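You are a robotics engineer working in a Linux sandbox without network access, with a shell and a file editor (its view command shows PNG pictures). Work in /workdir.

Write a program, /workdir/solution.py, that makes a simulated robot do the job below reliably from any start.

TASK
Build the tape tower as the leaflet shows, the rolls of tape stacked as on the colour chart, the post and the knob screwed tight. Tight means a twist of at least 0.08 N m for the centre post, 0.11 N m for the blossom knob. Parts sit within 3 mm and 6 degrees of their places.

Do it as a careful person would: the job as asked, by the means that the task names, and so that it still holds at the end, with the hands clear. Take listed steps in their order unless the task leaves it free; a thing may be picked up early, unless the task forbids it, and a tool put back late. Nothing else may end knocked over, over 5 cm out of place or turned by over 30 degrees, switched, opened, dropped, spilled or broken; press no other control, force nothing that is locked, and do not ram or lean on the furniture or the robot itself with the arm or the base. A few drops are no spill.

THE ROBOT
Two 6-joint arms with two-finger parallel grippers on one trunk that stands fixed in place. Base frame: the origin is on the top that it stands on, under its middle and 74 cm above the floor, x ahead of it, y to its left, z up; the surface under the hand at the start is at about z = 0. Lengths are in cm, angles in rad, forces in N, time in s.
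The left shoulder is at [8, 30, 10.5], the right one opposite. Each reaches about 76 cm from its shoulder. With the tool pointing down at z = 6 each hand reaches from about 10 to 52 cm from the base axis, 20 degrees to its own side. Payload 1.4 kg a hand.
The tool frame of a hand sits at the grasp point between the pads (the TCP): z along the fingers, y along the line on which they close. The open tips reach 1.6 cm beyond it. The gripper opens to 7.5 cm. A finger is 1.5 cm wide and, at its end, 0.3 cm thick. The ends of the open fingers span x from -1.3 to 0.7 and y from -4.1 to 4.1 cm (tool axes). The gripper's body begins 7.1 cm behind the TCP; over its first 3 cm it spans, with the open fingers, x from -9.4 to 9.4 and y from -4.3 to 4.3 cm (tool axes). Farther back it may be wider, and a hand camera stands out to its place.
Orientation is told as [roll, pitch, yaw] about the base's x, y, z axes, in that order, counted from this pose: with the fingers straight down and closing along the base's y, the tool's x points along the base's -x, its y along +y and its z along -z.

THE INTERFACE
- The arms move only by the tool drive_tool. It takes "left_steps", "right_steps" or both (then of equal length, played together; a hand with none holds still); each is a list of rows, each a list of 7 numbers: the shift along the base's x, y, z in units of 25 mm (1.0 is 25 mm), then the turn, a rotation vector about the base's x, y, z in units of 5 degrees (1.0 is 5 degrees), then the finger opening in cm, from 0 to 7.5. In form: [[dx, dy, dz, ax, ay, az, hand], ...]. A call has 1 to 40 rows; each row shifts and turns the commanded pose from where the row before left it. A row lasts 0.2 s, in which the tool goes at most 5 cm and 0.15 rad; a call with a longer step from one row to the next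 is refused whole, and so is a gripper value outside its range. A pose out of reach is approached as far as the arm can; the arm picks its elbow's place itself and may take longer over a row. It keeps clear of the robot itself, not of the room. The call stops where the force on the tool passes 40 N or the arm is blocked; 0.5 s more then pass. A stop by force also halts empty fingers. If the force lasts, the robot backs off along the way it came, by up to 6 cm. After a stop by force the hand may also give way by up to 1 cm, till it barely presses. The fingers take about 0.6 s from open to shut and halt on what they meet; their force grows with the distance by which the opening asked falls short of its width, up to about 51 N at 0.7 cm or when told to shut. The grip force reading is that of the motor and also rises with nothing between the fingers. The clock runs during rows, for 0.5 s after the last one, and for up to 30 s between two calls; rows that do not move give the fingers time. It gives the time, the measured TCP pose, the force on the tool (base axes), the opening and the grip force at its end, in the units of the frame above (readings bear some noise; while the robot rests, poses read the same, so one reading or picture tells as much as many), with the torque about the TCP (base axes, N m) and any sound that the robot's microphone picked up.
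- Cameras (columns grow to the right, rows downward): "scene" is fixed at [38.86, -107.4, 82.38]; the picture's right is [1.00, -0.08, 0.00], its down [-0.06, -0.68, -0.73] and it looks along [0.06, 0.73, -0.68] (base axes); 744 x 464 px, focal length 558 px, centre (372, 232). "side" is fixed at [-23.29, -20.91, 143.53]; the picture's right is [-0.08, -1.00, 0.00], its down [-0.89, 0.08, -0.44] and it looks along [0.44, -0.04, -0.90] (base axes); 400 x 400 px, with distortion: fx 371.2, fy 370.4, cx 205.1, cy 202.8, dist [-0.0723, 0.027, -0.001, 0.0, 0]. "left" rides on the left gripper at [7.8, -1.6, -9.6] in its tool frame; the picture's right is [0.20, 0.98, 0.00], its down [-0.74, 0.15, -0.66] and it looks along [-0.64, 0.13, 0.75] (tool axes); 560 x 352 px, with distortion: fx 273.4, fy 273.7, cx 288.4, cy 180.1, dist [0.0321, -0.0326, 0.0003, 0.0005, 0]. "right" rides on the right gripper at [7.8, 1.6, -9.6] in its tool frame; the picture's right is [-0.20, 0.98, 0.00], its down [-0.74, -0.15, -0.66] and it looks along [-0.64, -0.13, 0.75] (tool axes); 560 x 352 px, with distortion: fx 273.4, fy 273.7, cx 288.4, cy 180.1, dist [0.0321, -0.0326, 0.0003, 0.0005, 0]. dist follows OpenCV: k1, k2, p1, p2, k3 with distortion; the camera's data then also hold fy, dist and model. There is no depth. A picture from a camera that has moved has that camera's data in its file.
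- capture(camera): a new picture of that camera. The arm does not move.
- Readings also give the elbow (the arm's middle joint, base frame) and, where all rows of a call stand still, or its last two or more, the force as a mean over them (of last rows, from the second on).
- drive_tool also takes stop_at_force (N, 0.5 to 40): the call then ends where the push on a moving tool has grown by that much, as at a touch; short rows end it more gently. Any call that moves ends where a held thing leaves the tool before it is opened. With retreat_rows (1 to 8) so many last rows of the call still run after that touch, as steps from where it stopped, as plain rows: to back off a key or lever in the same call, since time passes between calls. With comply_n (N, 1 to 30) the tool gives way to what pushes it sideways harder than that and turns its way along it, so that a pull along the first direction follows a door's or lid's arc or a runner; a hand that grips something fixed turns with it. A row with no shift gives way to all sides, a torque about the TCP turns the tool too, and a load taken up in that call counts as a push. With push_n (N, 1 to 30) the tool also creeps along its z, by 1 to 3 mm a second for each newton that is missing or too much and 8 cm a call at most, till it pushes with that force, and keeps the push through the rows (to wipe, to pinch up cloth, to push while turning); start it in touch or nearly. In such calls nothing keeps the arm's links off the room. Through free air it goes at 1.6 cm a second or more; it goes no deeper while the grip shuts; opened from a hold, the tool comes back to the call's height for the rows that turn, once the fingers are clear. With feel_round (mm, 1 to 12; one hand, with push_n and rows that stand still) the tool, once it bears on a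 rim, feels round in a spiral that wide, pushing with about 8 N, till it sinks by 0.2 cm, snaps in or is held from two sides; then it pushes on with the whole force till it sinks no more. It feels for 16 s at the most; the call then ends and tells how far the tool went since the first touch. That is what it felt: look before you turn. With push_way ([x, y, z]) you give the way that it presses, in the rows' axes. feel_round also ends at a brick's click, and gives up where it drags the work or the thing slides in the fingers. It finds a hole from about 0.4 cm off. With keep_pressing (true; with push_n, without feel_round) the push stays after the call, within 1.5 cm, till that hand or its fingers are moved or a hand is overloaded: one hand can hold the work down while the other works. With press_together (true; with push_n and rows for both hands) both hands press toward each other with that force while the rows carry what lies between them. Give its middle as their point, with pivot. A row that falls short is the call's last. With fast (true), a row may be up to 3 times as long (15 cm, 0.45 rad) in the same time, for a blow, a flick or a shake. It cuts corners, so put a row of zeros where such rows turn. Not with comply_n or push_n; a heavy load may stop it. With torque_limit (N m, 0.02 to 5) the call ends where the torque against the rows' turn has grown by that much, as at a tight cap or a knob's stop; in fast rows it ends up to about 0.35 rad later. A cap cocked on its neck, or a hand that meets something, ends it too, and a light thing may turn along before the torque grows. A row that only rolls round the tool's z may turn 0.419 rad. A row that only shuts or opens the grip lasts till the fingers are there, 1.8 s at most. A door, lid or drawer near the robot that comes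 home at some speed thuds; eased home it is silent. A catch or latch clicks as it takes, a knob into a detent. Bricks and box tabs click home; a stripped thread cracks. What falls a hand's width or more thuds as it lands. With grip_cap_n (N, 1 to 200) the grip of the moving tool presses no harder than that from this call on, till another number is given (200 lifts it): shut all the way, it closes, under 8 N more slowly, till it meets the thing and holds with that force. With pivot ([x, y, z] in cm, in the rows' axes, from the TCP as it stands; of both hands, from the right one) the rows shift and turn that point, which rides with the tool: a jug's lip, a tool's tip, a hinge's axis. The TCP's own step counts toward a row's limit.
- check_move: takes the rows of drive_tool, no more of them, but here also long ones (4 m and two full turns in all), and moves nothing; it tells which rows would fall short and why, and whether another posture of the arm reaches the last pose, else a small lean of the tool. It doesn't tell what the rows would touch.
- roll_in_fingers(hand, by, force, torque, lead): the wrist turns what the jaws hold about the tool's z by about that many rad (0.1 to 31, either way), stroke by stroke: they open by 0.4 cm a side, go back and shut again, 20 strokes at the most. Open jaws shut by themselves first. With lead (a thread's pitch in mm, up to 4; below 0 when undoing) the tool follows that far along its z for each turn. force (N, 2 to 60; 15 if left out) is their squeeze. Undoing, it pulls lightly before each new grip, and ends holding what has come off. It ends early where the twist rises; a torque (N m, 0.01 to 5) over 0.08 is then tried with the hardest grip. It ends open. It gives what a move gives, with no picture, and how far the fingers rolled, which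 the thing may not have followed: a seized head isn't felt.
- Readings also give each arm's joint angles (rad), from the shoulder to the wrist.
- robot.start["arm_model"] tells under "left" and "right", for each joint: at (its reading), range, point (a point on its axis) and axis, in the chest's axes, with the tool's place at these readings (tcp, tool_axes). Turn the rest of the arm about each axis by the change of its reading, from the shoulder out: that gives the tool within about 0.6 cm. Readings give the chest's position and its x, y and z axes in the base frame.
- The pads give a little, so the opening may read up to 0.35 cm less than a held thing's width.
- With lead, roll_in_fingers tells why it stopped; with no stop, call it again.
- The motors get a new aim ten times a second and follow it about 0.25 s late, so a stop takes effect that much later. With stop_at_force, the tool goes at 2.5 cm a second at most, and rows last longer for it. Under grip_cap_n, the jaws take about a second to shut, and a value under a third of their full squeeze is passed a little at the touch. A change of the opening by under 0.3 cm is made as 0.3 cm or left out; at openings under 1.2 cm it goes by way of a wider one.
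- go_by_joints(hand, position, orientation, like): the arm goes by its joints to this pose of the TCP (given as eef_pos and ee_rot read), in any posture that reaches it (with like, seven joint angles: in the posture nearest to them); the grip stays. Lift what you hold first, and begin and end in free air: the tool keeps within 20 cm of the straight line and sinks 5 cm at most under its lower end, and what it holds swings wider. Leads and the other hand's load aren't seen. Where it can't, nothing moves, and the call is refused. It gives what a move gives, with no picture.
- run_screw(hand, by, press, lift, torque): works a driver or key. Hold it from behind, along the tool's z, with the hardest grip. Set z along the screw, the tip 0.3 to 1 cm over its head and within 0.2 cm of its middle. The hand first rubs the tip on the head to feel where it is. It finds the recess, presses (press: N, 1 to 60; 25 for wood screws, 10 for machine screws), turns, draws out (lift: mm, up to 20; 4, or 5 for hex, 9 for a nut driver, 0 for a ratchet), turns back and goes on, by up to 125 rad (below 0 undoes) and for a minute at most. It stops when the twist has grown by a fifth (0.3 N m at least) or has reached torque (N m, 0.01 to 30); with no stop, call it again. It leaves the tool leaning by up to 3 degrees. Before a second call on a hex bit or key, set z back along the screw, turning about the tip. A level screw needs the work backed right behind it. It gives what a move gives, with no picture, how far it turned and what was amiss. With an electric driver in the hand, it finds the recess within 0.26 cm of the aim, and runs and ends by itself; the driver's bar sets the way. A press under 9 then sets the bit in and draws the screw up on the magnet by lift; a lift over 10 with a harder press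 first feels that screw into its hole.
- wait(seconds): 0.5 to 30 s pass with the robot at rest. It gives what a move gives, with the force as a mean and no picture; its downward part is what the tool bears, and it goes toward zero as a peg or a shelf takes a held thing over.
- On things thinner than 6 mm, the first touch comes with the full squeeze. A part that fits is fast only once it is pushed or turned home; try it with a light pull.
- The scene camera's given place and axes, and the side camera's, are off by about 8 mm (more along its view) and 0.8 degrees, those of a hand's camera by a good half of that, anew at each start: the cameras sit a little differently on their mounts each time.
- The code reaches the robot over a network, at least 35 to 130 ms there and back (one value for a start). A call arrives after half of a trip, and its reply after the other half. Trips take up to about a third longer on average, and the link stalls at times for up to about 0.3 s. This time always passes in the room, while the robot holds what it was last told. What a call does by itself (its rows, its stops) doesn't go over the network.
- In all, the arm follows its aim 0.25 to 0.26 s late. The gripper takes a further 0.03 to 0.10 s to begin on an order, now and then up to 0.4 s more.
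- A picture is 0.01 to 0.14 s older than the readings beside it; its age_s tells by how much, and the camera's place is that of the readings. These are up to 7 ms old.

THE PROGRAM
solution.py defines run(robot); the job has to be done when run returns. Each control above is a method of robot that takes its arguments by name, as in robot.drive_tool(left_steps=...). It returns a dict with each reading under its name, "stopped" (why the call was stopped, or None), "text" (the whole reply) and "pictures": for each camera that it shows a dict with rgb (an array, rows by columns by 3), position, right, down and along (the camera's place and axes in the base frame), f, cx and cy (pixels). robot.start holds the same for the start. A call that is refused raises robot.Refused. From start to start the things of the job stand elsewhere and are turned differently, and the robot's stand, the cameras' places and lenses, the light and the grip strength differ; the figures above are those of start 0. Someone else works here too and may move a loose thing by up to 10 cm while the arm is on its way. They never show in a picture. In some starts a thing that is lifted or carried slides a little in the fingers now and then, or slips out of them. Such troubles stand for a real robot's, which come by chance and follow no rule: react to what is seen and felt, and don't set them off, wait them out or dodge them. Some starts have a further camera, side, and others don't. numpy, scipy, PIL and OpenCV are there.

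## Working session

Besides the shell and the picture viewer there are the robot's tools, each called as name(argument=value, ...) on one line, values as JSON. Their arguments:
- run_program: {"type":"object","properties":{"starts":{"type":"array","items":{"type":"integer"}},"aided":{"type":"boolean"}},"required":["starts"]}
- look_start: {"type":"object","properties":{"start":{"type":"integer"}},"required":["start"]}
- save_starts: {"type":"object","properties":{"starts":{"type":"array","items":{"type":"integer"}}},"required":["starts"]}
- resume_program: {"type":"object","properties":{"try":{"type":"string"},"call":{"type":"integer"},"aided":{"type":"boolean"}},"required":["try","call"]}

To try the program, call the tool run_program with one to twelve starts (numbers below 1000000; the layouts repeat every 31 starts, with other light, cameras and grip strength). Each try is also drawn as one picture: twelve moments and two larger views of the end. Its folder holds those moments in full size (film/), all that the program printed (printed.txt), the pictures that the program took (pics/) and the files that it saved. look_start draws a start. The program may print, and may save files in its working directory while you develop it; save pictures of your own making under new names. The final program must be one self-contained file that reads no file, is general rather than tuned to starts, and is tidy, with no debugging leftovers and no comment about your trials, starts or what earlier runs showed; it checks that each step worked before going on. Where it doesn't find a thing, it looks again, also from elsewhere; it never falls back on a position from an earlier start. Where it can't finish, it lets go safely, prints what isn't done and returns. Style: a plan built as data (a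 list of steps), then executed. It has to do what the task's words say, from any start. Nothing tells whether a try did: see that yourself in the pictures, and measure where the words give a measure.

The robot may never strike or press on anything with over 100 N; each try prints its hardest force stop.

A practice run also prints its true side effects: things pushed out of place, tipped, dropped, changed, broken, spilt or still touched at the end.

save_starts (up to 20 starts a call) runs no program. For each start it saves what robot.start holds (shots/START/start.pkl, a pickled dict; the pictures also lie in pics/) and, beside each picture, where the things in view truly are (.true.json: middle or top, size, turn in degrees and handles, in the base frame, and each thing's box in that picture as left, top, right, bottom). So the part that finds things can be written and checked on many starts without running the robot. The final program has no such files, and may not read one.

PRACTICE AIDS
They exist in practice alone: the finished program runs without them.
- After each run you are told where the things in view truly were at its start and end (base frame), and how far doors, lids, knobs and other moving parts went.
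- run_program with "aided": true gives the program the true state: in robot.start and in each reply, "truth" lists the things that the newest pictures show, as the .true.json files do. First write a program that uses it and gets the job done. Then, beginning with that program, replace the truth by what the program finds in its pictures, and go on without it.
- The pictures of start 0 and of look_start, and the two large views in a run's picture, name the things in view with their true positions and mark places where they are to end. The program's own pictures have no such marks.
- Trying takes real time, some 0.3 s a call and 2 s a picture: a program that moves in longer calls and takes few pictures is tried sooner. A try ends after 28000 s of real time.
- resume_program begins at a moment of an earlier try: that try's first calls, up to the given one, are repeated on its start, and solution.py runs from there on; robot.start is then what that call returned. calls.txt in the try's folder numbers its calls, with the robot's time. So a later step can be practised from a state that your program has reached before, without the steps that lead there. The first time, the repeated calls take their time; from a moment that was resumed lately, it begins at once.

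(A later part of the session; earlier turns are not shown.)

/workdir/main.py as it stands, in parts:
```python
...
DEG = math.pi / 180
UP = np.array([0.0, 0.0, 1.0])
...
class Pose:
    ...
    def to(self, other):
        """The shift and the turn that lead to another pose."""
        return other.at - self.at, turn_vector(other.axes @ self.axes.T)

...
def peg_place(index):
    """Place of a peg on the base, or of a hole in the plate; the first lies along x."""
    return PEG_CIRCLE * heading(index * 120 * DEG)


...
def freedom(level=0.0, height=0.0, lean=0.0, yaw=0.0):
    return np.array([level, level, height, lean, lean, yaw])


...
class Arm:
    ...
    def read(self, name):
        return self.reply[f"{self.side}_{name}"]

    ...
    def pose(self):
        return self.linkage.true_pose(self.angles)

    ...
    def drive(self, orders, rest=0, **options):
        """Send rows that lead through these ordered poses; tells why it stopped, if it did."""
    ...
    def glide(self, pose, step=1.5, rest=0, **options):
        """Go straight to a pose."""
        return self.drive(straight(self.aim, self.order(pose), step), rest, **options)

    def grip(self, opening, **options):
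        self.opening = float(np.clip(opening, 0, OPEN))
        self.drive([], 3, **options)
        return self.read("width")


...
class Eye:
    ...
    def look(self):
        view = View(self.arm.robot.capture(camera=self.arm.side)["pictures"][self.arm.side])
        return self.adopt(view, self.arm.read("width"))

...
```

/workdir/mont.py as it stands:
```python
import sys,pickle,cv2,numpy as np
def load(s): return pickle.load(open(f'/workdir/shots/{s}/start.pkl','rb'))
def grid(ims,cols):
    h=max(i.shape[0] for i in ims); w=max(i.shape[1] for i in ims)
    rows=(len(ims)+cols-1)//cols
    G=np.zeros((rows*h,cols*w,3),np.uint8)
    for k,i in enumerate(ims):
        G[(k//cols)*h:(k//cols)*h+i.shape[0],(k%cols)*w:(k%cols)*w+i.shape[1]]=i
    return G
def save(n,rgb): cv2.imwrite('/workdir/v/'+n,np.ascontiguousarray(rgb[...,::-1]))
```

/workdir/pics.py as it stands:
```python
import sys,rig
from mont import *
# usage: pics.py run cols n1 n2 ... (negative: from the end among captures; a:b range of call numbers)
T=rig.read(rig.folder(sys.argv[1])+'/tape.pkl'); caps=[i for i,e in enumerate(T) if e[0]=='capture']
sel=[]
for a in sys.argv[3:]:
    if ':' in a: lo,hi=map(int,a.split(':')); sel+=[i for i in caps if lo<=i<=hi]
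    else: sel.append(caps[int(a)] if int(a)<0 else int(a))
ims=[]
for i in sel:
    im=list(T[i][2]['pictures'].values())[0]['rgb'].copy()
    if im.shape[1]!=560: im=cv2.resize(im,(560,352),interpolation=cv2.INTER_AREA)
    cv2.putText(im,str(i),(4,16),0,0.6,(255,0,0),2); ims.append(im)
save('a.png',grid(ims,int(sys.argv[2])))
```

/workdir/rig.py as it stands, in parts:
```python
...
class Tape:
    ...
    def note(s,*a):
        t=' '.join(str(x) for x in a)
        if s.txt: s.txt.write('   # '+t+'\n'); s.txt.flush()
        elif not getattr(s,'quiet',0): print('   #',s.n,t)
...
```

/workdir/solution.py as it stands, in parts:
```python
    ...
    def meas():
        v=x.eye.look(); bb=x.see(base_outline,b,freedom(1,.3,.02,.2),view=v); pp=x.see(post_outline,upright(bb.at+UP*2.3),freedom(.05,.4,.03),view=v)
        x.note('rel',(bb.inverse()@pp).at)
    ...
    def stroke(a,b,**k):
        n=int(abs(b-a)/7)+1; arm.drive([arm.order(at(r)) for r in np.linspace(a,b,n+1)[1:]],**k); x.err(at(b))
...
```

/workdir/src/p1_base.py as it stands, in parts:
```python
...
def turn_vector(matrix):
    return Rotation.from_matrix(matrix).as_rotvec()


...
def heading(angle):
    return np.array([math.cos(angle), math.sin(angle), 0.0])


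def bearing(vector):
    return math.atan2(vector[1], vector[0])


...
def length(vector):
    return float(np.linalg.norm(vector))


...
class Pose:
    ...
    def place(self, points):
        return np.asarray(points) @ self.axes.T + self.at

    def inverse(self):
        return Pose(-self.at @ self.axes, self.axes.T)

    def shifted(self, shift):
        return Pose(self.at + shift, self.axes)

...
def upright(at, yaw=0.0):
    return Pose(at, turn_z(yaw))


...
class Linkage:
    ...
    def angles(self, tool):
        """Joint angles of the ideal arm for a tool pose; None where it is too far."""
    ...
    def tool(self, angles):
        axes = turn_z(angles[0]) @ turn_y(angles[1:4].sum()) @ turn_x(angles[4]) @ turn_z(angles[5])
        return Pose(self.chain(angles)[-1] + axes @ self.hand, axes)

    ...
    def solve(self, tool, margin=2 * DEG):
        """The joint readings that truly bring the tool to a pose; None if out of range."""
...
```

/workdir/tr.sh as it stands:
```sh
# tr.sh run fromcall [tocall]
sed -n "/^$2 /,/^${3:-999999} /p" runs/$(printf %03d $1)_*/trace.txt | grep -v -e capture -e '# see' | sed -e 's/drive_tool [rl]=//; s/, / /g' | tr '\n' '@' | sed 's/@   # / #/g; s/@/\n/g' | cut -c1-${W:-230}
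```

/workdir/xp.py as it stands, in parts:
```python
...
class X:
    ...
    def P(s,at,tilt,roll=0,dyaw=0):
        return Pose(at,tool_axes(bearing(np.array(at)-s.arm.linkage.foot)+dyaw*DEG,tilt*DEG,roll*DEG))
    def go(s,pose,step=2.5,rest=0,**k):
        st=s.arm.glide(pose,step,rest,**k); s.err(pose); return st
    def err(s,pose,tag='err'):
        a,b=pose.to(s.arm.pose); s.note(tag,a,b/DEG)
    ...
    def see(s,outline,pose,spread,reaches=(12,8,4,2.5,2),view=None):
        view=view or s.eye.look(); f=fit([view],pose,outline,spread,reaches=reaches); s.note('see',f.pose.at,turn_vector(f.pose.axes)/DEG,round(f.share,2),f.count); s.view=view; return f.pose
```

```bash
cd /workdir; sh tr.sh 10 47 | sed 's/ d\[[^]]*\] r\[[^]]*\]//; s/-> t[0-9.]* \[[^]]*\]//'
```

```text
47 n15 w0.0  F[1.5 0.2 4.1] T[-0.05 -0.03 0.1] w1.93/15.5 #err [ 0.1   0.22 -0.01] [ 0.25 -0.36  0.74]
48 n3 w3.5  F[-0.8 -0.4 0.8] T[0.01 0.04 0.01] w3.53/0.1
49 n29 w3.5  F[-4.4 -0.8 -1.9] T[0.01 -0.06 -0.07] w3.53/0.1 #err [ 0.11 -0.02 -0.8 ] [-0.04  0.49 -0.52] #rel [-0.03  0.02  2.32]
51 n3 w0.0 grip_cap_n=15  F[1.1 0.0 -0.3] T[-0.02 0.04 -0.02] w1.94/11.5
52 n8 w0.0  F[0.0 -0.9 -0.1] T[0.09 0.08 0.06] w1.94/10.6 #err [ 0.1  -0.08 -0.66] [-0.07  0.16  0.16]
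53 n8 w0.0  F[-4.6 -0.9 -0.3] T[-0.07 -0.1 0.06] w1.93/10.8 #err [ 0.07 -0.06 -0.7 ] [-0.02  0.23  0.15]
54 n8 w0.0  F[-0.4 0.3 0.1] T[0.02 -0.04 0.03] w1.93/10.9 #err [ 0.1  -0.06 -0.68] [-0.05  0.3   0.52]
55 n8 w0.0  F[1.8 -0.2 -0.1] T[-0.03 -0.03 0.06] w1.94/11.1 #err [ 0.09  0.04 -0.69] [-0.33  0.15  0.2 ]
56 n3 w3.5  F[-0.5 0.2 0.6] T[0.0 0.02 0.01] w3.55/0.1
57 n29 w3.5  F[-1.3 1.2 0.4] T[-0.01 0.04 -0.02] w3.55/0.1 #err [ 0.19  0.1  -0.83] [-0.09  0.6  -0.7 ] #rel [-0.03  0.01  2.34]
59 n3 w0.0 grip_cap_n=15  F[0.4 0.0 0.6] T[-0.01 0.07 0.0] w1.93/9.9
60 n8 w0.0  F[-5.9 -1.8 0.7] T[0.02 -0.11 0.06] w1.93/10.5 #err [ 0.08 -0.   -0.77] [0.03 0.11 0.39]
61 n8 w0.0  F[3.5 -0.1 -0.5] T[0.07 -0.01 0.08] w1.93/10.2 #err [ 0.14 -0.04 -0.73] [ 0.03 -0.11  0.1 ]
62 n8 w0.0  F[4.4 -0.3 0.7] T[0.07 0.06 0.1] w1.93/10.4 #err [ 0.17 -0.03 -0.71] [-0.16  0.13 -0.11]
63 n8 w0.0  F[3.3 -0.4 0.4] T[-0.01 -0.1 0.05] w1.93/9.9 #err [ 0.15 -0.12 -0.77] [-0.33  0.26 -0.09]
64 n3 w3.5  F[1.5 0.3 0.0] T[-0.01 -0.01 0.02] w3.53/0.0
65 n29 w3.5  F[-3.4 -0.7 -2.0] T[0.03 -0.05 -0.04] w3.53/0.1 #err [ 0.04 -0.08 -0.82] [-0.14  0.7  -0.93] #rel [-0.03  0.02  2.25]
67 n3 w0.0 grip_cap_n=15  F[-0.3 0.1 0.6] T[0.04 -0.01 0.01] w1.93/10.0
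68 n8 w0.0  F[-1.8 -0.5 -0.1] T[-0.01 0.11 0.04] w1.93/10.0 #err [ 0.06 -0.06 -0.66] [-0.22  0.09  0.33]
69 n8 w0.0  F[1.3 1.2 -0.8] T[-0.09 -0.05 0.07] w1.93/9.5 #err [ 0.04 -0.06 -0.67] [ 0.13  0.16 -0.19]
70 n8 w0.0  F[-1.0 0.4 0.5] T[0.07 -0.08 0.06] w1.93/9.4 #err [ 0.06 -0.   -0.7 ] [ 0.11  0.22 -0.16]
71 n8 w0.0  F[2.6 0.8 1.2] T[-0.07 0.06 0.03] w1.93/9.9 #err [ 0.1   0.02 -0.69] [ 0.11 -0.02 -0.08]
72 n3 w3.5  F[-0.4 -0.7 -0.6] T[0.01 -0.02 -0.01] w3.53/0.1
73 n29 w3.5  F[-4.0 -1.0 -1.6] T[-0.01 -0.04 -0.05] w3.53/0.2 #err [ 0.15 -0.11 -0.85] [-0.08  0.35 -1.1 ] #rel [-0.02  0.02  2.19]
75 n3 w0.0 grip_cap_n=15  F[-0.2 -0.8 0.0] T[-0.01 -0.02 -0.01] w1.93/10.1
76 n8 w0.0  F[-6.5 -2.3 1.1] T[0.1 -0.02 0.08] w1.93/10.6 #err [ 0.02 -0.04 -0.85] [-0.19  0.77  0.02]
77 n8 w0.0  F[4.0 0.0 0.6] T[0.07 0.08 0.06] w1.93/10.4 #err [ 0.02 -0.03 -0.81] [-0.15  0.5  -0.37]
78 n8 w0.0  F[3.0 0.2 0.4] T[0.04 0.04 0.07] w1.93/11.0 #err [ 0.07  0.05 -0.85] [-0.01  0.57  0.01]
79 n8 w0.0  F[0.9 0.0 0.4] T[-0.03 -0.12 0.0] w1.93/10.4 #err [ 0.11  0.04 -0.88] [ 0.05  0.49 -0.2 ]
80 n3 w3.5  F[0.8 0.3 -0.3] T[0.03 0.03 0.01] w3.53/0.2
81 n29 w3.5  F[6.0 2.1 1.1] T[0.0 0.06 -0.08] w3.53/0.0 #err [ 0.25 -0.07 -0.82] [-0.21  0.35 -1.27] #rel [-0.03  0.01  2.15]
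83 n3 w0.0 grip_cap_n=15  F[-2.0 -1.3 -0.3] T[0.04 -0.13 -0.01] w1.94/10.4
84 n8 w0.0  F[-2.2 -1.1 0.7] T[-0.13 0.0 0.03] w1.94/10.5 #err [ 0.03 -0.19 -0.8 ] [-0.16  0.52 -0.43]
85 n8 w0.0  F[6.2 1.4 1.8] T[-0.11 0.07 0.06] w1.94/11.0 #err [ 0.02 -0.08 -0.77] [-0.01  0.66 -0.48]
86 n8 w0.0  F[2.6 0.2 0.2] T[0.11 -0.04 0.06] w1.94/11.3 #err [ 0.03  0.01 -0.78] [ 0.19  0.86 -0.45]
87 n8 w0.0  F[2.7 0.3 0.7] T[-0.07 -0.03 0.03] w1.94/11.0 #err [ 0.16  0.09 -0.81] [ 0.06  0.38 -0.32]
88 n3 w3.5  F[0.7 0.6 0.7] T[-0.02 0.06 0.02] w3.55/0.0
89 n29 w3.5  F[3.9 1.7 1.3] T[0.03 0.07 -0.04] w3.55/0.1 #err [ 0.25 -0.02 -0.79] [-0.16  0.25 -1.21] #rel [-0.04 -0.01  2.13]
91 n3 w0.0 grip_cap_n=15  F[-1.5 -0.5 0.6] T[0.02 -0.13 0.02] w1.93/14.6
92 n8 w0.0  F[-2.7 -0.3 0.3] T[-0.06 0.05 0.03] w1.93/14.3 #err [ 0.   -0.14 -0.86] [-0.31  0.46 -0.43]
93 n8 w0.0  F[-5.1 -1.2 -1.3] T[0.06 -0.05 0.05] w1.93/14.7 #err [-0.03 -0.09 -0.87] [-0.21  0.9  -0.37]
94 n8 w0.0  F[-6.0 -0.4 0.1] T[0.09 -0.08 0.02] w1.93/14.2 #err [ 0.01  0.05 -0.88] [ 0.04  0.76 -0.51]
95 n8 w0.0  F[2.7 0.3 0.9] T[-0.05 0.04 0.04] w1.93/14.2 #err [ 0.13  0.11 -0.86] [ 0.07  0.33 -0.72]
96 n3 w3.5  F[0.3 0.9 -0.3] T[0.01 0.02 0.02] w3.53/0.1
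97 n29 w3.5  F[2.9 1.2 0.7] T[0.0 0.01 -0.02] w3.53/0.1 #err [ 0.27 -0.09 -0.88] [-0.08  0.36 -1.61] #rel [-0.04  0.02  2.08]
99 n3 w0.0 grip_cap_n=15  F[-0.6 0.2 -0.9] T[0.09 -0.11 0.01] w1.94/11.1
100 n8 w0.0  F[-0.6 -0.6 0.0] T[-0.02 0.06 0.04] w1.93/10.5 #err [ 0.05 -0.17 -0.82] [-0.17  0.65 -0.66]
101 n8 w0.0  F[2.6 0.4 0.4] T[0.1 0.06 0.08] w1.93/10.8 #err [ 0.03 -0.09 -0.83] [-0.15  0.92 -0.66]
102 n8 w0.0  F[2.9 0.0 1.2] T[0.09 -0.06 0.11] w1.93/11.0 #err [ 0.1  -0.02 -0.87] [ 0.26  0.67 -0.05]
103 n8 w0.0  F[4.2 1.2 1.4] T[0.02 0.03 0.12] w1.94/11.1 #err [ 0.13  0.05 -0.82] [ 0.07  0.32 -0.31]
```

```bash
cd /workdir && cat >> solution.py <<'EOF'
    for f in (15,15,15,15,25,40,200):
        arm.grip(3.5); stroke(100,-100); meas(); arm.grip(0,grip_cap_n=f)
        for r in (-100,-50,0,50): stroke(r,r+50)
    arm.grip(3.5); meas()
EOF
echo '[10,103]' > resume.json
```

```text
(no output)
```

resume_program(try="010_start13", call=103)

```text
start 13: the program ran to its end; ended at 316 s after 58 calls; force stops 0; side effects: tower post is still touched; picture: runs/011_start13/film.png
truly, at the start (base frame, cm): wooden spindle middle [54.6, -25.4, 3.8], turned -140.0 degrees; wooden spindle middle [58.5, -13.0, 3.8], turned -71.0 degrees; wooden spindle middle [39.9, -4.8, 3.8], turned 70.0 degrees; red tape roll middle [28.0, -15.5, 0.8], turned -92.0 degrees; orange tape roll middle [52.0, -37.2, 0.8], turned 137.0 degrees; yellow tape roll middle [25.5, -30.1, 0.8], turned -87.0 degrees; white tape roll middle [53.2, -8.3, 0.8], turned 108.0 degrees; blue tape roll middle [33.1, -43.6, 0.8], turned 55.0 degrees; teal tape roll middle [36.6, -9.9, 0.8], turned -119.0 degrees; green tape roll middle [73.3, -47.5, 0.8], turned -39.0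 degrees; grey tape roll middle [18.5, -11.0, 0.8], turned 84.0 degrees; black tape roll middle [29.6, 8.4, 0.8], turned -7.0 degrees; brown tape roll middle [47.4, -52.5, 0.8], turned 86.0 degrees; purple tape roll middle [17.3, -21.6, 0.8], turned 38.0 degrees; pink tape roll middle [55.9, -47.7, 0.8], turned 153.0 degrees; pink top plate middle [65.9, -30.4, 1.0], turned 133.0 degrees
truly, at the end (base frame, cm): wooden spindle middle [54.6, -25.4, 3.8], turned -140.0 degrees; wooden spindle middle [58.5, -13.0, 3.8], turned -71.0 degrees; wooden spindle middle [39.9, -4.8, 3.8], turned 70.0 degrees; red tape roll middle [28.0, -15.5, 0.8], turned -92.0 degrees; orange tape roll middle [52.0, -37.2, 0.8], turned 137.0 degrees; yellow tape roll middle [25.5, -30.1, 0.8], turned -87.0 degrees; white tape roll middle [53.2, -8.3, 0.8], turned 108.0 degrees; blue tape roll middle [33.1, -43.6, 0.8], turned 55.0 degrees; teal tape roll middle [36.6, -9.9, 0.8], turned -119.0 degrees; green tape roll middle [73.3, -47.5, 0.8], turned -39.0 degrees; grey tape roll middle [18.5, -11.0, 0.8], turned 84.0 degrees; black tape roll middle [29.6, 8.4, 0.8], turned -7.0 degrees; brown tape roll middle [47.4, -52.5, 0.8], turned 86.0 degrees; purple tape roll middle [17.3, -21.6, 0.8], turned 38.0 degrees; pink tape roll middle [55.9, -47.7, 0.8], turned 153.0 degrees; pink top plate middle [65.9, -30.4, 1.0], turned 133.0 degrees
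```

```bash
cd /workdir; sh tr.sh 11 104 | sed 's/ d\[[^]]*\] r\[[^]]*\]//; s/-> t[0-9.]* \[[^]]*\]//' | grep -v 'n3 w3.5'; grep -B1 -e '# rel' runs/011*/trace.txt | grep see | tail -3;  grep -e '# see' runs/011*/trace.txt | tail -16 | awk 'NR%2==1'
```

```text
105 n29 w3.5  F[3.6 1.4 0.5] T[-0.01 0.08 -0.08] w3.53/0.1 #err [ 0.34 -0.03 -0.79] [-0.18  0.58 -1.9 ] #rel [-0.03  0.01  2.02]
107 n3 w0.0 grip_cap_n=15  F[-0.2 0.0 0.3] T[0.03 -0.02 0.0] w1.94/9.4
108 n8 w0.0  F[-2.2 -0.6 -0.3] T[-0.02 0.03 0.13] w1.94/9.8 #err [ 0.18  0.   -0.79] [ 0.24  0.6  -0.48]
109 n8 w0.0  F[-4.5 -0.2 0.5] T[-0.08 -0.05 0.14] w1.94/10.5 #err [ 0.35 -0.01 -0.77] [ 0.41  0.07 -0.54]
110 n8 w0.0  F[1.5 -0.4 1.2] T[0.02 0.01 0.12] w1.94/9.8 #err [ 0.3  -0.08 -0.76] [-0.16  0.34 -0.51]
111 n8 w0.0  F[-3.7 -0.5 -0.4] T[0.06 -0.11 0.12] w1.94/9.7 #err [ 0.16 -0.08 -0.78] [-0.07  0.6  -0.61]
113 n29 w3.5  F[2.1 1.1 0.0] T[-0.01 0.02 -0.01] w3.53/0.0 #err [ 0.4  -0.11 -0.84] [-0.23  0.42 -1.9 ] #rel [-0.03  0.02  2.02]
115 n3 w0.0 grip_cap_n=15  F[0.0 0.3 0.8] T[-0.06 -0.02 0.03] w1.94/10.4
116 n8 w0.0  F[-1.0 0.2 0.5] T[-0.02 -0.04 0.17] w1.94/9.8 #err [ 0.21  0.11 -0.78] [ 0.27  0.53 -0.59]
117 n8 w0.0  F[-4.0 -1.2 -0.4] T[0.06 -0.02 0.07] w1.94/10.5 #err [ 0.32 -0.02 -0.76] [ 0.14  0.17 -0.65]
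118 n8 w0.0  F[6.7 1.2 1.2] T[0.07 0.08 0.11] w1.94/9.8 #err [ 0.27 -0.02 -0.75] [-0.04  0.41 -0.68]
119 n8 w0.0  F[4.2 0.4 0.8] T[0.05 -0.05 0.19] w1.94/10.0 #err [ 0.13  0.02 -0.79] [ 0.07  0.38 -0.49]
121 n29 w3.5  F[4.7 2.6 0.8] T[-0.03 0.02 -0.06] w3.55/0.0 #err [ 0.46 -0.25 -0.87] [-0.11  0.47 -2.19] #rel [-0.04  0.01  2.04]
123 n3 w0.0 grip_cap_n=15  F[0.7 -0.4 0.3] T[0.03 -0.01 0.0] w1.94/15.1
124 n8 w0.0  F[2.1 0.6 0.8] T[0.05 0.02 0.18] w1.93/14.3 #err [ 0.21  0.02 -0.84] [ 0.05  0.44 -0.71]
125 n8 w0.0  F[3.4 2.0 0.1] T[0.04 0.06 0.2] w1.93/14.5 #err [ 0.37  0.   -0.83] [ 0.14  0.17 -0.59]
126 n8 w0.0  F[2.3 0.1 0.8] T[0.02 0.01 0.13] w1.93/14.6 #err [ 0.34 -0.19 -0.84] [-0.1   0.11 -0.8 ]
127 n8 w0.0  F[2.3 0.7 -0.4] T[0.01 -0.02 0.15] w1.93/14.8 #err [ 0.16 -0.03 -0.8 ] [ 0.28  0.52 -0.6 ]
129 n29 w3.5  F[3.6 0.8 0.8] T[0.01 0.01 -0.02] w3.53/0.1 #err [ 0.42 -0.05 -0.91] [-0.15  0.28 -2.3 ] #rel [-0.04  0.01  2.03]
131 n3 w0.0 grip_cap_n=15  F[-2.0 -0.8 -0.3] T[0.0 -0.12 0.04] w1.94/10.4
132 n8 w0.0  F[-3.4 -0.4 1.4] T[0.0 -0.04 0.11] w1.94/10.5 #err [ 0.13 -0.07 -0.87] [ 0.13  0.9  -0.78]
133 n8 w0.0  F[-4.7 -0.7 -0.4] T[0.03 0.0 0.14] w1.94/10.7 #err [ 0.42 -0.01 -0.87] [-0.05  0.25 -1.17]
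134 n8 w0.0  F[2.9 0.3 0.3] T[0.03 0.04 0.14] w1.94/10.2 #err [ 0.39 -0.16 -0.83] [-0.3   0.11 -0.97]
135 n8 w0.0  F[1.8 0.6 1.0] T[0.02 0.02 0.11] w1.94/10.3 #err [ 0.14 -0.09 -0.83] [-0.21  0.35 -0.84]
137 n29 w3.5  F[-3.8 -1.4 -1.9] T[0.03 -0.06 0.0] w3.53/0.1 #err [ 0.43 -0.13 -0.79] [-0.11  0.48 -2.47] #rel [-0.04  0.01  2.03]
139 n3 w0.0 grip_cap_n=25  F[0.5 -0.1 0.0] T[0.05 0.05 -0.01] w1.93/25.3
140 n8 w0.0  F[3.4 0.6 0.9] T[-0.06 -0.06 0.27] w1.91/25.1 #err [ 0.23  0.12 -0.72] [ 0.09  0.54 -0.48]
141 n8 w0.0  F[5.8 1.6 1.2] T[-0.01 0.09 0.17] w1.91/24.9 #err [ 0.39 -0.01 -0.69] [-0.04  0.36 -0.37]
142 n8 w0.0  F[1.2 0.2 0.8] T[0.07 0.0 0.12] w1.91/24.5 #err [ 0.34 -0.19 -0.74] [-0.18  0.5  -0.68]
143 n8 w0.0  F[2.1 -0.5 1.7] T[-0.01 -0.09 0.24] w1.91/24.5 #err [ 0.18 -0.06 -0.75] [ 0.05  0.49 -0.49]
145 n29 w3.5  F[1.7 0.7 1.0] T[0.03 0.02 -0.04] w3.49/0.1 #err [ 0.48 -0.09 -0.93] [-0.32  0.52 -2.71] #rel [-0.03  0.    2.01]
147 n3 w0.0 grip_cap_n=40  F[-0.3 -0.8 0.2] T[0.09 0.02 0.09] w1.91/36.4
148 n8 w0.0  F[-3.2 0.6 0.2] T[-0.02 -0.08 0.16] w1.91/35.5 #err [ 0.16  0.42 -0.93] [ 0.82  0.67 -0.47]
149 n8 w0.0  F[1.3 3.0 -0.6] T[-0.17 -0.24 0.35] w1.91/36.9 #err [ 0.95  0.73 -0.95] [ 1.16 -1.04 -0.52]
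150 n8 w0.0  F[1.2 3.2 -0.4] T[-0.51 0.14 0.19] w1.93/37.2 #err [ 2.29  0.28 -0.91] [-0.17 -4.18 -1.52]
151 n8 w0.0  F[-0.6 -1.2 -2.2] T[-0.22 0.29 0.23] w1.93/37.1 #err [ 2.39 -0.85 -0.69] [-1.57 -4.4  -2.22]
153 n29 w3.5  F[2.9 1.2 0.6] T[0.0 -0.08 -0.09] w3.53/0.2 #err [ 0.94 -0.08 -0.85] [-0.41 -0.85 -2.86] #rel [0.01 0.02 2.25]
155 n3 w0.0 grip_cap_n=200  F[0.8 -0.3 -0.1] T[-0.02 -0.02 -0.01] w0.0/38.9
156 n8 w0.0  F[-1.1 -1.2 0.3] T[0.01 -0.02 0.04] w0.0/38.5 #err [ 0.46 -0.08 -0.73] [-0.   -0.12 -2.3 ]
157 n8 w0.0  F[-2.0 0.5 -0.4] T[0.01 0.02 0.05] w0.0/39.0 #err [ 0.57 -0.07 -0.7 ] [ 0.11 -0.22 -2.37]
158 n8 w0.0  F[8.3 5.0 0.9] T[-0.14 0.08 0.16] w0.0/38.6 #err [ 1.69  1.65 -0.45] [ 3.49 -2.89 -1.62]
159 n8 w0.0  F[2.9 3.5 -1.0] T[-0.04 0.14 0.23] w0.0/38.4 #err [4.08 1.09 0.2 ] [ 2.9  -8.24 -2.49]
   # see [ 41.52 -21.3    1.95] [-0.53  0.42  0.  ] 0.55 28
   # see [ 41.27 -20.8    2.35] [0.05 0.06 0.  ] 0.03 1
   # see [ 41.14 -20.6    2.24] [ 0.  0. -0.] 0.0 0
   # see [ 41.56 -21.34  -0.01] [ -0.28   0.05 105.77] 0.59 74
   # see [ 41.52 -21.31  -0.05] [ -0.21   0.16 105.96] 0.65 81
   # see [ 41.53 -21.36  -0.02] [ -0.25   0.06 105.78] 0.65 80
   # see [ 41.53 -21.29  -0.05] [ -0.35   0.24 105.87] 0.57 71
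   # see [ 41.47 -21.3   -0.05] [ -0.05   0.06 105.61] 0.63 77
   # see [ 41.52 -21.28  -0.06] [ -0.21   0.19 105.76] 0.65 81
   # see [ 41.27 -20.8    0.09] [  0.59   0.18 104.59] 0.05 6
   # see [ 41.14 -20.6   -0.06] [  0.24   0.37 106.17] 0.04 5
```

```bash
cd /workdir && python3 pics.py 11 3 138:170
```

```text
(no output)
```

View /workdir/v/a.png

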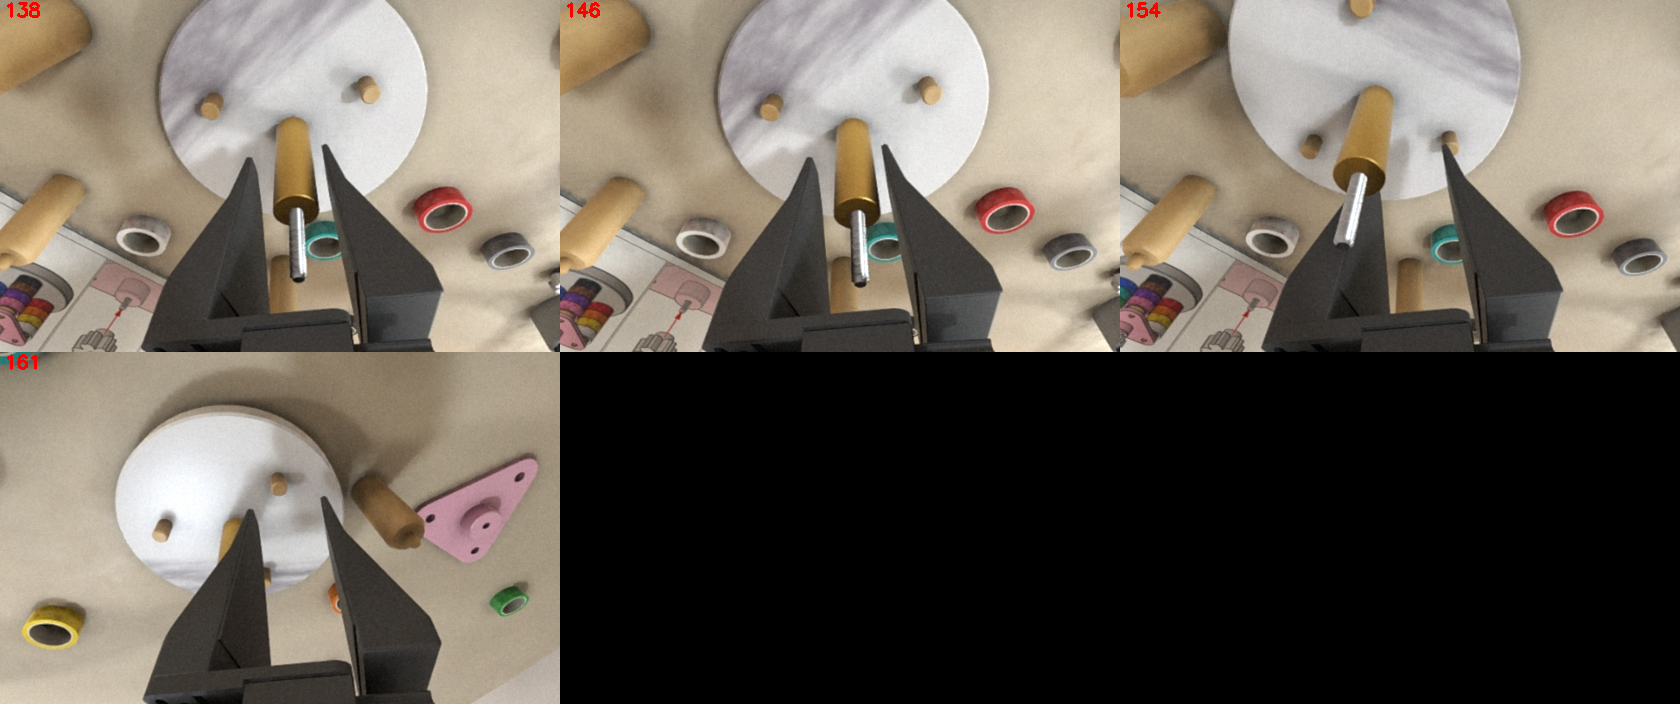

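```bash
cd /workdir && python3 - <<'EOF'
s=open('solution.py').read()
s=s.replace("for f in (15,15,15,15,25,40,200):","for f in (15,15,15,15,25):")
s=s.replace("    arm.grip(3.5); meas()\n","    arm.grip(3.5); stroke(100,-100); meas()\n    import xq; xq.rest(x,b)\n")
open('solution.py','w').write(s)
EOF
cat > xq.py <<'EOF'
from xp import *
def rest(x,b):
    arm=x.arm; K=arm.linkage
    def sync(): arm.aim=arm.reading
    def jmove(p):
        sync(); q0=arm.angles; q1=K.solve(p); n=int(max(np.abs(q1-q0).max()/0.07,length(p.at-arm.pose.at)/2.5))+1
        arm.drive([K.tool(q0+(q1-q0)*k/n) for k in range(1,n+1)]); x.err(p)
    x.go(arm.pose.shifted(UP*6),2); jmove(x.P([38,-24,16],15))
    base=x.see(base_outline,b,freedom(1,0,0,.2))
    pegs=[base.place(peg_place(k))*[1,1,0] for k in range(3)]
    def fetch(outline,at,h,tilt,w,force,dyaw=0,yaw=0,free=freedom(1)):
        at=np.r_[at,0]; arm.opening=7.5
        jmove(x.P(at-6*heading(bearing(at-K.foot)),max(tilt-5,0)).shifted(UP*14)); 
        p=x.see(outline,upright(at,yaw),free)
        arm.opening=w; g=x.P(p.at+UP*h,tilt,0,dyaw); back=-g.axes[:,2]
        jmove(g.shifted(back*4+UP*1)); p=x.see(outline,p,free)
        g=x.P(p.at+UP*h,tilt,0,dyaw); x.go(g,1,rest=2); arm.grip(0,grip_cap_n=force); hold=arm.pose.inverse()@p
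        x.go(g.shifted(UP*3),1.5); x.go(g.shifted(UP*(11 if h>3 else 12)-3*heading(bearing(at-K.foot))),2)
        q=x.see(outline,arm.pose@hold,freedom(.3,.2,.05,free[5]/4)); x.note('hold',hold.at,(arm.pose.inverse()@q).at,turn_vector(q.axes@(arm.pose@hold).axes.T)/DEG)
        return arm.pose.inverse()@q
    def over(hold,at,dyaw=0):
        # tool pose with the part upright at 'at', tool azimuth radial
        t=upright(at)@hold.inverse(); cur=bearing(-t.axes[:,0]); return upright(at,bearing(at-K.foot)+dyaw*DEG-cur)@hold.inverse()
    x.fetch,x.over,x.jmove,x.pegs,x.base,x.sync=fetch,over,jmove,pegs,base,sync
    for at,k,tilt in (([54.3,-24.6],2,20),([58.1,-12.3],0,30),([39.5,-4.2],1,15)):
        hold=fetch(spindle_outline,at,5.3,tilt,5.5,15)
        jmove(over(hold,pegs[k]+UP*10)); x.go(over(hold,pegs[k]+UP*4.2),1.5,rest=2)
        v=x.eye.look(); bb=x.see(base_outline,base,freedom(.5,.2,.01,.02),view=v,reaches=(6,4,2.5,2)); q=x.see(spindle_outline,arm.pose@hold,freedom(.2,.1,.03),view=v,reaches=(4,2.5,2))
        hold=arm.pose.inverse()@q; peg=bb.place(peg_place(k)); x.note('peg',peg)
        x.go(over(hold,peg+UP*3.6),.3,rest=2); x.go(over(hold,peg+UP*2.0),.3); x.note('at',(arm.pose@hold).at); x.eye.look()
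        arm.drive([],3,push_n=4); x.note('at',(arm.pose@hold).at); x.eye.look()
        arm.grip(3.6); sync(); x.go(arm.pose.shifted(UP*6.5-2*heading(bearing(peg-K.foot))),1.5); x.eye.look()
    import xr; xr.rest(x)
EOF
echo "def rest(x): pass" > xr.py
echo '[11,146]' > resume.json
```

```text
(no output)
```

resume_program(try="011_start13", call=146)

```text
start 13: the program ran to its end; ended at 364 s after 63 calls; force stops 0; side effects: none; picture: runs/012_start13/film.png
truly, at the start (base frame, cm): wooden spindle middle [54.6, -25.4, 3.8], turned -140.0 degrees; wooden spindle middle [58.5, -13.0, 3.8], turned -71.0 degrees; wooden spindle middle [39.9, -4.8, 3.8], turned 70.0 degrees; red tape roll middle [28.0, -15.5, 0.8], turned -92.0 degrees; orange tape roll middle [52.0, -37.2, 0.8], turned 137.0 degrees; yellow tape roll middle [25.5, -30.1, 0.8], turned -87.0 degrees; white tape roll middle [53.2, -8.3, 0.8], turned 108.0 degrees; blue tape roll middle [33.1, -43.6, 0.8], turned 55.0 degrees; teal tape roll middle [36.6, -9.9, 0.8], turned -119.0 degrees; green tape roll middle [73.3, -47.5, 0.8], turned -39.0 degrees; grey tape roll middle [18.5, -11.0, 0.8], turned 84.0 degrees; black tape roll middle [29.6, 8.4, 0.8], turned -7.0 degrees; brown tape roll middle [47.4, -52.5, 0.8], turned 86.0 degrees; purple tape roll middle [17.3, -21.6, 0.8], turned 38.0 degrees; pink tape roll middle [55.9, -47.7, 0.8], turned 153.0 degrees; pink top plate middle [65.9, -30.4, 1.0], turned 133.0 degrees
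truly, at the end (base frame, cm): wooden spindle middle [47.9, -23.2, 6.5], turned -148.0 degrees; wooden spindle middle [40.5, -17.3, 5.8], turned -70.0 degrees; wooden spindle middle [38.4, -25.3, 5.8], turned 41.0 degrees; red tape roll middle [28.0, -15.5, 0.8], turned -92.0 degrees; orange tape roll middle [52.0, -37.2, 0.8], turned 137.0 degrees; yellow tape roll middle [25.5, -30.1, 0.8], turned -87.0 degrees; white tape roll middle [53.2, -8.3, 0.8], turned 108.0 degrees; blue tape roll middle [33.1, -43.6, 0.8], turned 55.0 degrees; teal tape roll middle [36.6, -9.9, 0.8], turned -119.0 degrees; green tape roll middle [73.3, -47.5, 0.8], turned -39.0 degrees; grey tape roll middle [18.5, -11.0, 0.8], turned 84.0 degrees; black tape roll middle [29.6, 8.4, 0.8], turned -7.0 degrees; brown tape roll middle [47.4, -52.5, 0.8], turned 86.0 degrees; purple tape roll middle [17.3, -21.6, 0.8], turned 38.0 degrees; pink tape roll middle [55.9, -47.7, 0.8], turned 153.0 degrees; pink top plate middle [65.9, -30.4, 1.0], turned 133.0 degrees
```

```bash
cd /workdir; sed -i "s/grep -v -e capture -e '# see' | /sed 's\/capture camera=.*\/cap\/' | /" tr.sh; sh tr.sh 12 147 | sed 's/ d\[[^]]*\] r\[[^]]*\]//; s/-> t[0-9.]* \[[^]]*\]//; s/ T\[[^]]*\]//'; python3 pics.py 12 6 150:999; python3 -c "
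import cv2; i=cv2.imread('v/a.png'); cv2.imwrite('v/a.png',cv2.resize(i,None,fx=.55,fy=.55,interpolation=cv2.INTER_AREA))"
```

```text
147 n3 w3.5  F[-3.8 -1.2 -1.6] w3.49/0.0 #err [ 0.52 -0.1  -0.63] [-0.17  0.21 -2.07]
148 n23 w3.5  F[4.2 0.6 2.0] w3.49/0.0 #err [ 0.    0.11 -0.24] [-0.13  0.11  0.05]
149 cap #see [ 41.5  -21.35  -0.06] [  0.36   0.31 105.43] 0.85 107
150 n8 w7.5  F[-3.4 1.3 -2.2] w7.51/0.2 #err [-0.04  0.02  0.3 ] [ 0.03 -0.41 -0.24]
151 cap #see [ 54.24 -24.78   0.  ] [ 0. -0. -0.] 0.76 39
152 n3 w5.5  F[4.1 1.3 1.2] w5.47/0.0 #err [-0.13 -0.12 -0.06] [ 0.02 -0.05 -0.11]
153 cap #see [ 54.3 -24.8   0. ] [ 0. -0. -0.] 0.65 33
154 n7 w5.5  F[0.4 -0.6 2.0] w5.47/0.0 #err [ 0.03 -0.12 -0.07] [ 0.09  0.16 -0.04]
155 n3 w0.0 grip_cap_n=15  F[-0.7 0.4 0.4] w2.59/14.0
156 n3 w0.0  F[-3.3 0.0 -1.6] w2.59/13.7 #err [ 0.05 -0.22 -0.11] [ 0.06  0.38 -0.1 ]
157 n5 w0.0  F[-0.5 0.4 -1.5] w2.59/14.3 #err [-0.08 -0.05 -0.68] [-0.04  0.91 -0.04]
158 cap #see [ 51.1  -25.12  10.59] [0.53 0.37 0.  ] 0.76 26 #hold [1.74 0.11 4.73] [1.77 0.07 4.71] [ 0.63 -0.15 -0.  ]
159 n7 w0.0  F[3.7 -0.2 1.9] w2.59/14.7 #err [-0.11 -0.03  0.23] [ 0.08  0.08 -0.12]
160 n6 w0.0  F[-1.3 -0.2 -1.4] w2.59/13.9 #err [ 0.06 -0.19  0.32] [ 0.14 -0.15 -0.06]
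161 cap #see [ 41.52 -21.36  -0.08] [  0.28   0.13 105.22] 0.66 40 #see [ 46.19 -22.73   4.52] [ 0.01 -0.25  4.17] 0.58 19 #peg [ 46.16 -22.58  -0.1 ]
162 n5 w0.0  F[0.3 -0.3 -0.1] w2.59/14.3 #err [-0.02 -0.07  0.4 ] [-0.09 -0.28  0.01]
163 n6 w0.0  F[3.3 -0.3 6.7] w2.59/13.7 #err [0.14 0.07 1.48] [ 0.15 -1.45  0.11] #at [ 46.43 -22.5    3.37]
164 cap
165 n3 w0.0 push_n=4  F[0.5 -0.5 5.3] w2.59/13.4 #at [ 46.44 -22.6    3.32]
166 cap
167 n3 w3.6  F[-0.9 0.0 0.2] w3.58/0.0
168 n5 w3.6  F[-0.9 -0.5 -0.7] w3.58/0.0 #err [ 0.17  0.09 -0.62] [ 0.   -0.03  0.11]
169 cap
170 n9 w7.5  F[-5.5 -1.8 -3.2] w7.49/0.1 #err [-0.15 -0.22  0.45] [ 0.39 -0.2  -0.06]
171 cap #see [ 58.01 -12.12  -0.  ] [-0. -0. -0.] 0.73 38
172 n4 w5.5  F[7.8 2.3 2.8] w5.71/0.1 #err [ 0.2   0.2  -0.16] [-0.31 -0.22  0.01]
173 cap #see [ 58.07 -12.1    0.  ] [-0. -0.  0.] 0.73 37
174 n7 w5.5  F[-0.7 0.1 -1.5] w5.4/0.0 #err [0.19 0.12 0.12] [-0.23 -0.15 -0.05]
175 n3 w0.0 grip_cap_n=15  F[2.6 0.3 1.5] w2.63/11.2
176 n2 w0.0  F[6.6 1.6 1.7] w2.63/11.2 #err [0.26 0.06 0.04] [-0.19 -0.25 -0.05]
177 n5 w0.0  F[-2.2 -0.1 -0.3] w2.63/10.8 #err [0.38 0.16 0.32] [-0.06 -0.55  0.01]
178 cap #see [ 55.28 -13.04  11.3 ] [-0.46 -0.93 -0.05] 0.74 26 #hold [ 2.95 -0.06  4.47] [ 3.01 -0.01  4.39] [-0.63 -0.53  0.  ]
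179 n19 w0.0  F[3.5 -0.3 0.5] w2.63/11.0 #err [-0.32 -0.24 -0.62] [-0.31  0.92 -0.27]
180 n6 w0.0  F[0.0 0.0 -0.1] w2.63/11.0 #err [-0.3  -0.09 -0.24] [-0.1   0.46 -0.15]
181 cap #see [ 41.47 -21.22  -0.09] [  0.13   0.18 106.03] 0.43 51 #see [ 39.83 -16.79   3.95] [0.13 0.38 2.32] 0.63 22 #peg [ 40.15 -16.61  -0.09]
182 n5 w0.0  F[-0.1 -0.7 0.2] w2.63/11.4 #err [-0.17 -0.02 -0.43] [-0.16  0.38 -0.17]
183 n6 w0.0  F[-0.4 0.8 3.9] w2.63/11.5 #err [-0.08 -0.1   0.16] [-0.04  0.12 -0.22] #at [ 40.06 -16.71   2.08]
184 cap
185 n3 w0.0 push_n=4  F[-0.7 0.2 4.2] w2.63/11.4 #at [ 40.16 -16.66   2.07]
186 cap
187 n3 w3.6  F[-0.2 0.3 0.6] w3.62/0.1
188 n5 w3.6  F[-0.7 0.5 -1.8] w3.62/0.0 #err [ 0.1  -0.26 -0.65] [-0.22  0.73 -0.07]
189 cap
190 n8 w7.5  F[3.6 2.0 1.0] w7.51/0.1 #err [-0.05  0.23  0.33] [ 0.31 -0.24  0.24]
191 cap #see [39.39 -4.22  0.  ] [ 0. -0. -0.] 0.73 38
192 n3 w5.5  F[-1.0 -0.3 1.5] w5.71/0.0 #err [-0.13 -0.08  0.2 ] [-0.18 -0.17  0.26]
193 cap #see [39.41 -4.23  0.  ] [ 0. -0. -0.] 0.69 36
194 n7 w5.5  F[0.1 -0.3 1.0] w5.42/0.1 #err [0.12 0.02 0.17] [0.03 0.11 0.15]
195 n3 w0.0 grip_cap_n=15  F[-0.9 -0.8 0.5] w2.59/9.8
196 n3 w0.0  F[0.6 -0.1 -1.6] w2.59/10.3 #err [-0.13 -0.07 -0.52] [-0.57  0.8   0.02]
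197 n5 w0.0  F[0.0 0.1 -1.7] w2.59/9.7 #err [ 0.04  0.07 -0.31] [-0.51  0.72  0.02]
198 cap #see [36.96 -6.11 10.93] [-0.44  0.28 -0.01] 0.81 25 #hold [1.34 0.01 4.99] [ 1.39 -0.03  4.87] [-0.17 -0.03  0.  ]
199 n8 w0.0  F[4.8 1.8 2.5] w2.59/9.8 #err [-0.29 -0.03  0.07] [-0.36 -0.34 -0.16]
200 n6 w0.0  F[0.8 0.6 -0.5] w2.59/10.1 #err [-0.23 -0.25  0.32] [-0.26 -0.73 -0.16]
201 cap #see [ 41.52 -21.35  -0.06] [  0.22   0.01 105.1 ] 0.39 37 #see [ 37.98 -25.02   4.54] [ -0.16  -0.79 -28.53] 0.71 22 #peg [ 38.13 -24.75  -0.06]
202 n5 w0.0  F[0.9 -0.3 0.4] w2.59/9.5 #err [-0.11 -0.2   0.32] [-0.05 -0.76 -0.24]
203 n6 w0.0  F[1.1 0.2 8.5] w2.63/10.9 #err [ 0.33 -0.13  1.31] [ 0.21 -2.4  -0.16] #at [ 38.67 -24.86   3.25]
204 cap
205 n3 w0.0 push_n=4  F[1.1 0.3 6.7] w2.59/9.9 #at [ 38.72 -24.83   3.25]
206 cap
207 n3 w3.6  F[-1.0 0.1 0.8] w3.6/0.0
208 n5 w3.6  F[-2.1 -0.3 -2.9] w3.6/0.1 #err [-0.19  0.07 -0.53] [-0.17  0.75  0.11]
209 cap
```

View /workdir/v/a.png

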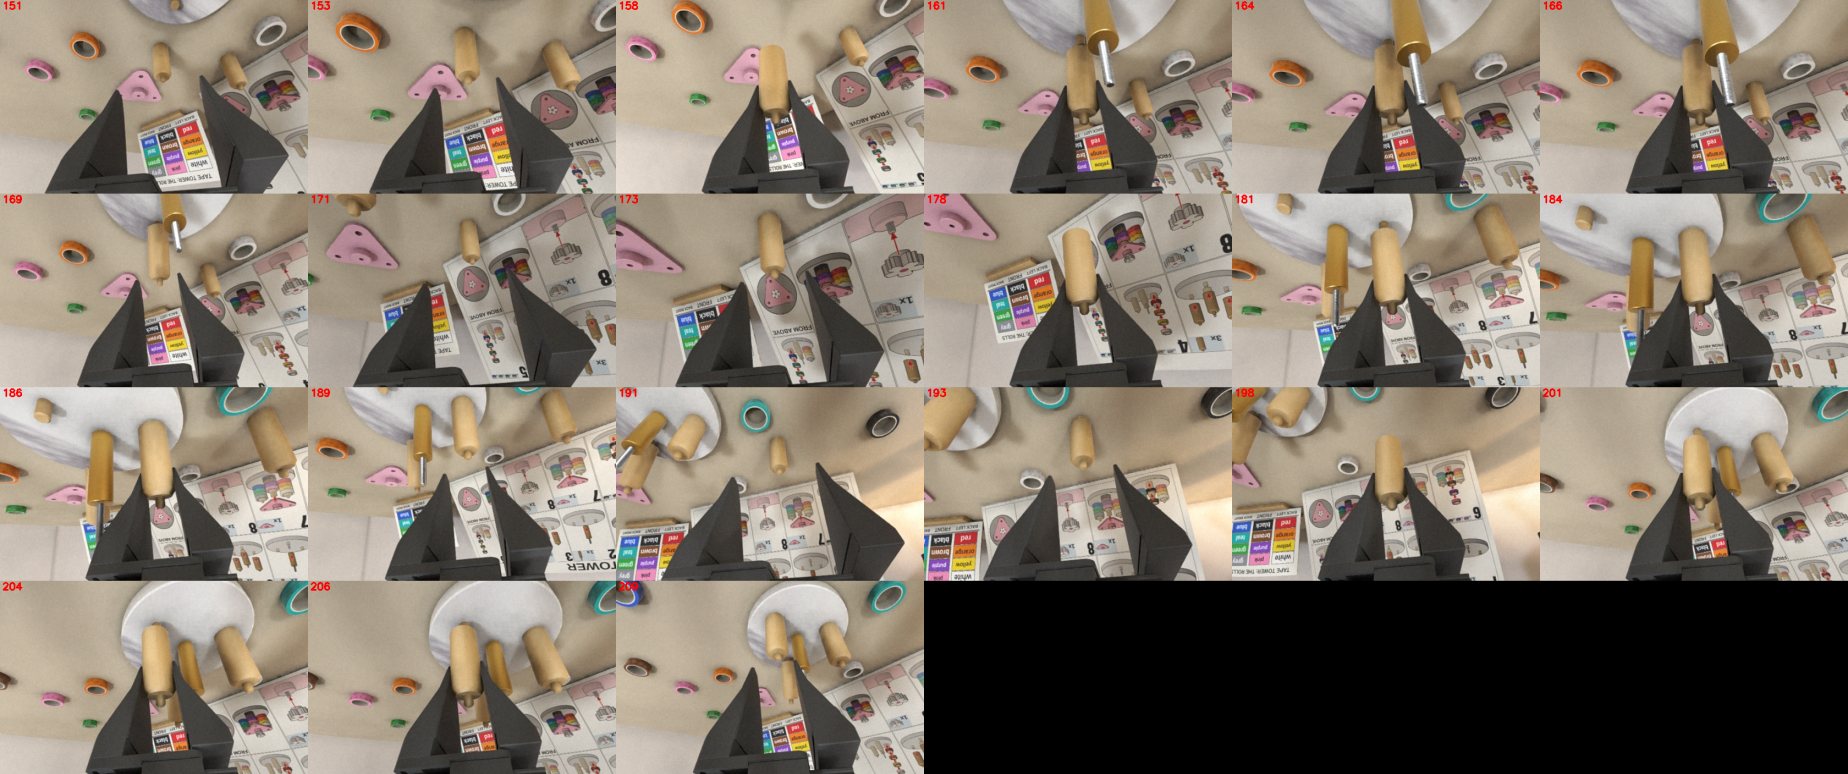

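```bash
cd /workdir && cp solution.py sol_exp1.py && cat > solution.py <<'EOF'
import sys; sys.path.insert(0,'/workdir')
from xp import *
def run(robot):
    x=X(robot); arm=x.arm; K=arm.linkage; out=open('id.txt','w')
    def log(t):
        a,b=arm.aim.to(arm.reading); q=arm.angles-K.angles(arm.aim)
        out.write(f"{t:8s} t{arm.reply['time']} e{a} dq{q/DEG} F{arm.read('force')}\n")
    def go(p,step,tag,n=0,rest=0):
        arm.glide(p,step,rest); log(tag)
        for _ in range(n): arm.drive([],1); log('')
    P=lambda dx,dz,dy=0: x.P([36+dx,-38+dy,8+dz],15)
    go(x.P([30,-45,16],10),3,'far'); go(P(0,6),3,'go',5); go(P(0,0),2,'down',5); go(P(0,6),2,'up',5); go(P(0,0),2,'down r8',2,8); go(P(0,6),2,'up r8',2,8)
    go(P(-4,0),2,'in',4); go(P(0,0),2,'out',4); go(P(0,0,4),2,'left',3); go(P(0,0),2,'right',3)
    go(P(0,1),2,'up1',2); go(P(0,0),.1,'slowdown',3)
    for k in range(1,6): go(P(.1*k,0),1,'+x')
    for k in range(4,-1,-1): go(P(.1*k,0),1,'-x')
    for k in range(1,5): go(P(0,-.15*k),1,'-z')
    for k in range(3): arm.reply=x.r.wait(seconds=3); log('wait')
    out.close()
EOF
```

```text
(no output)
```

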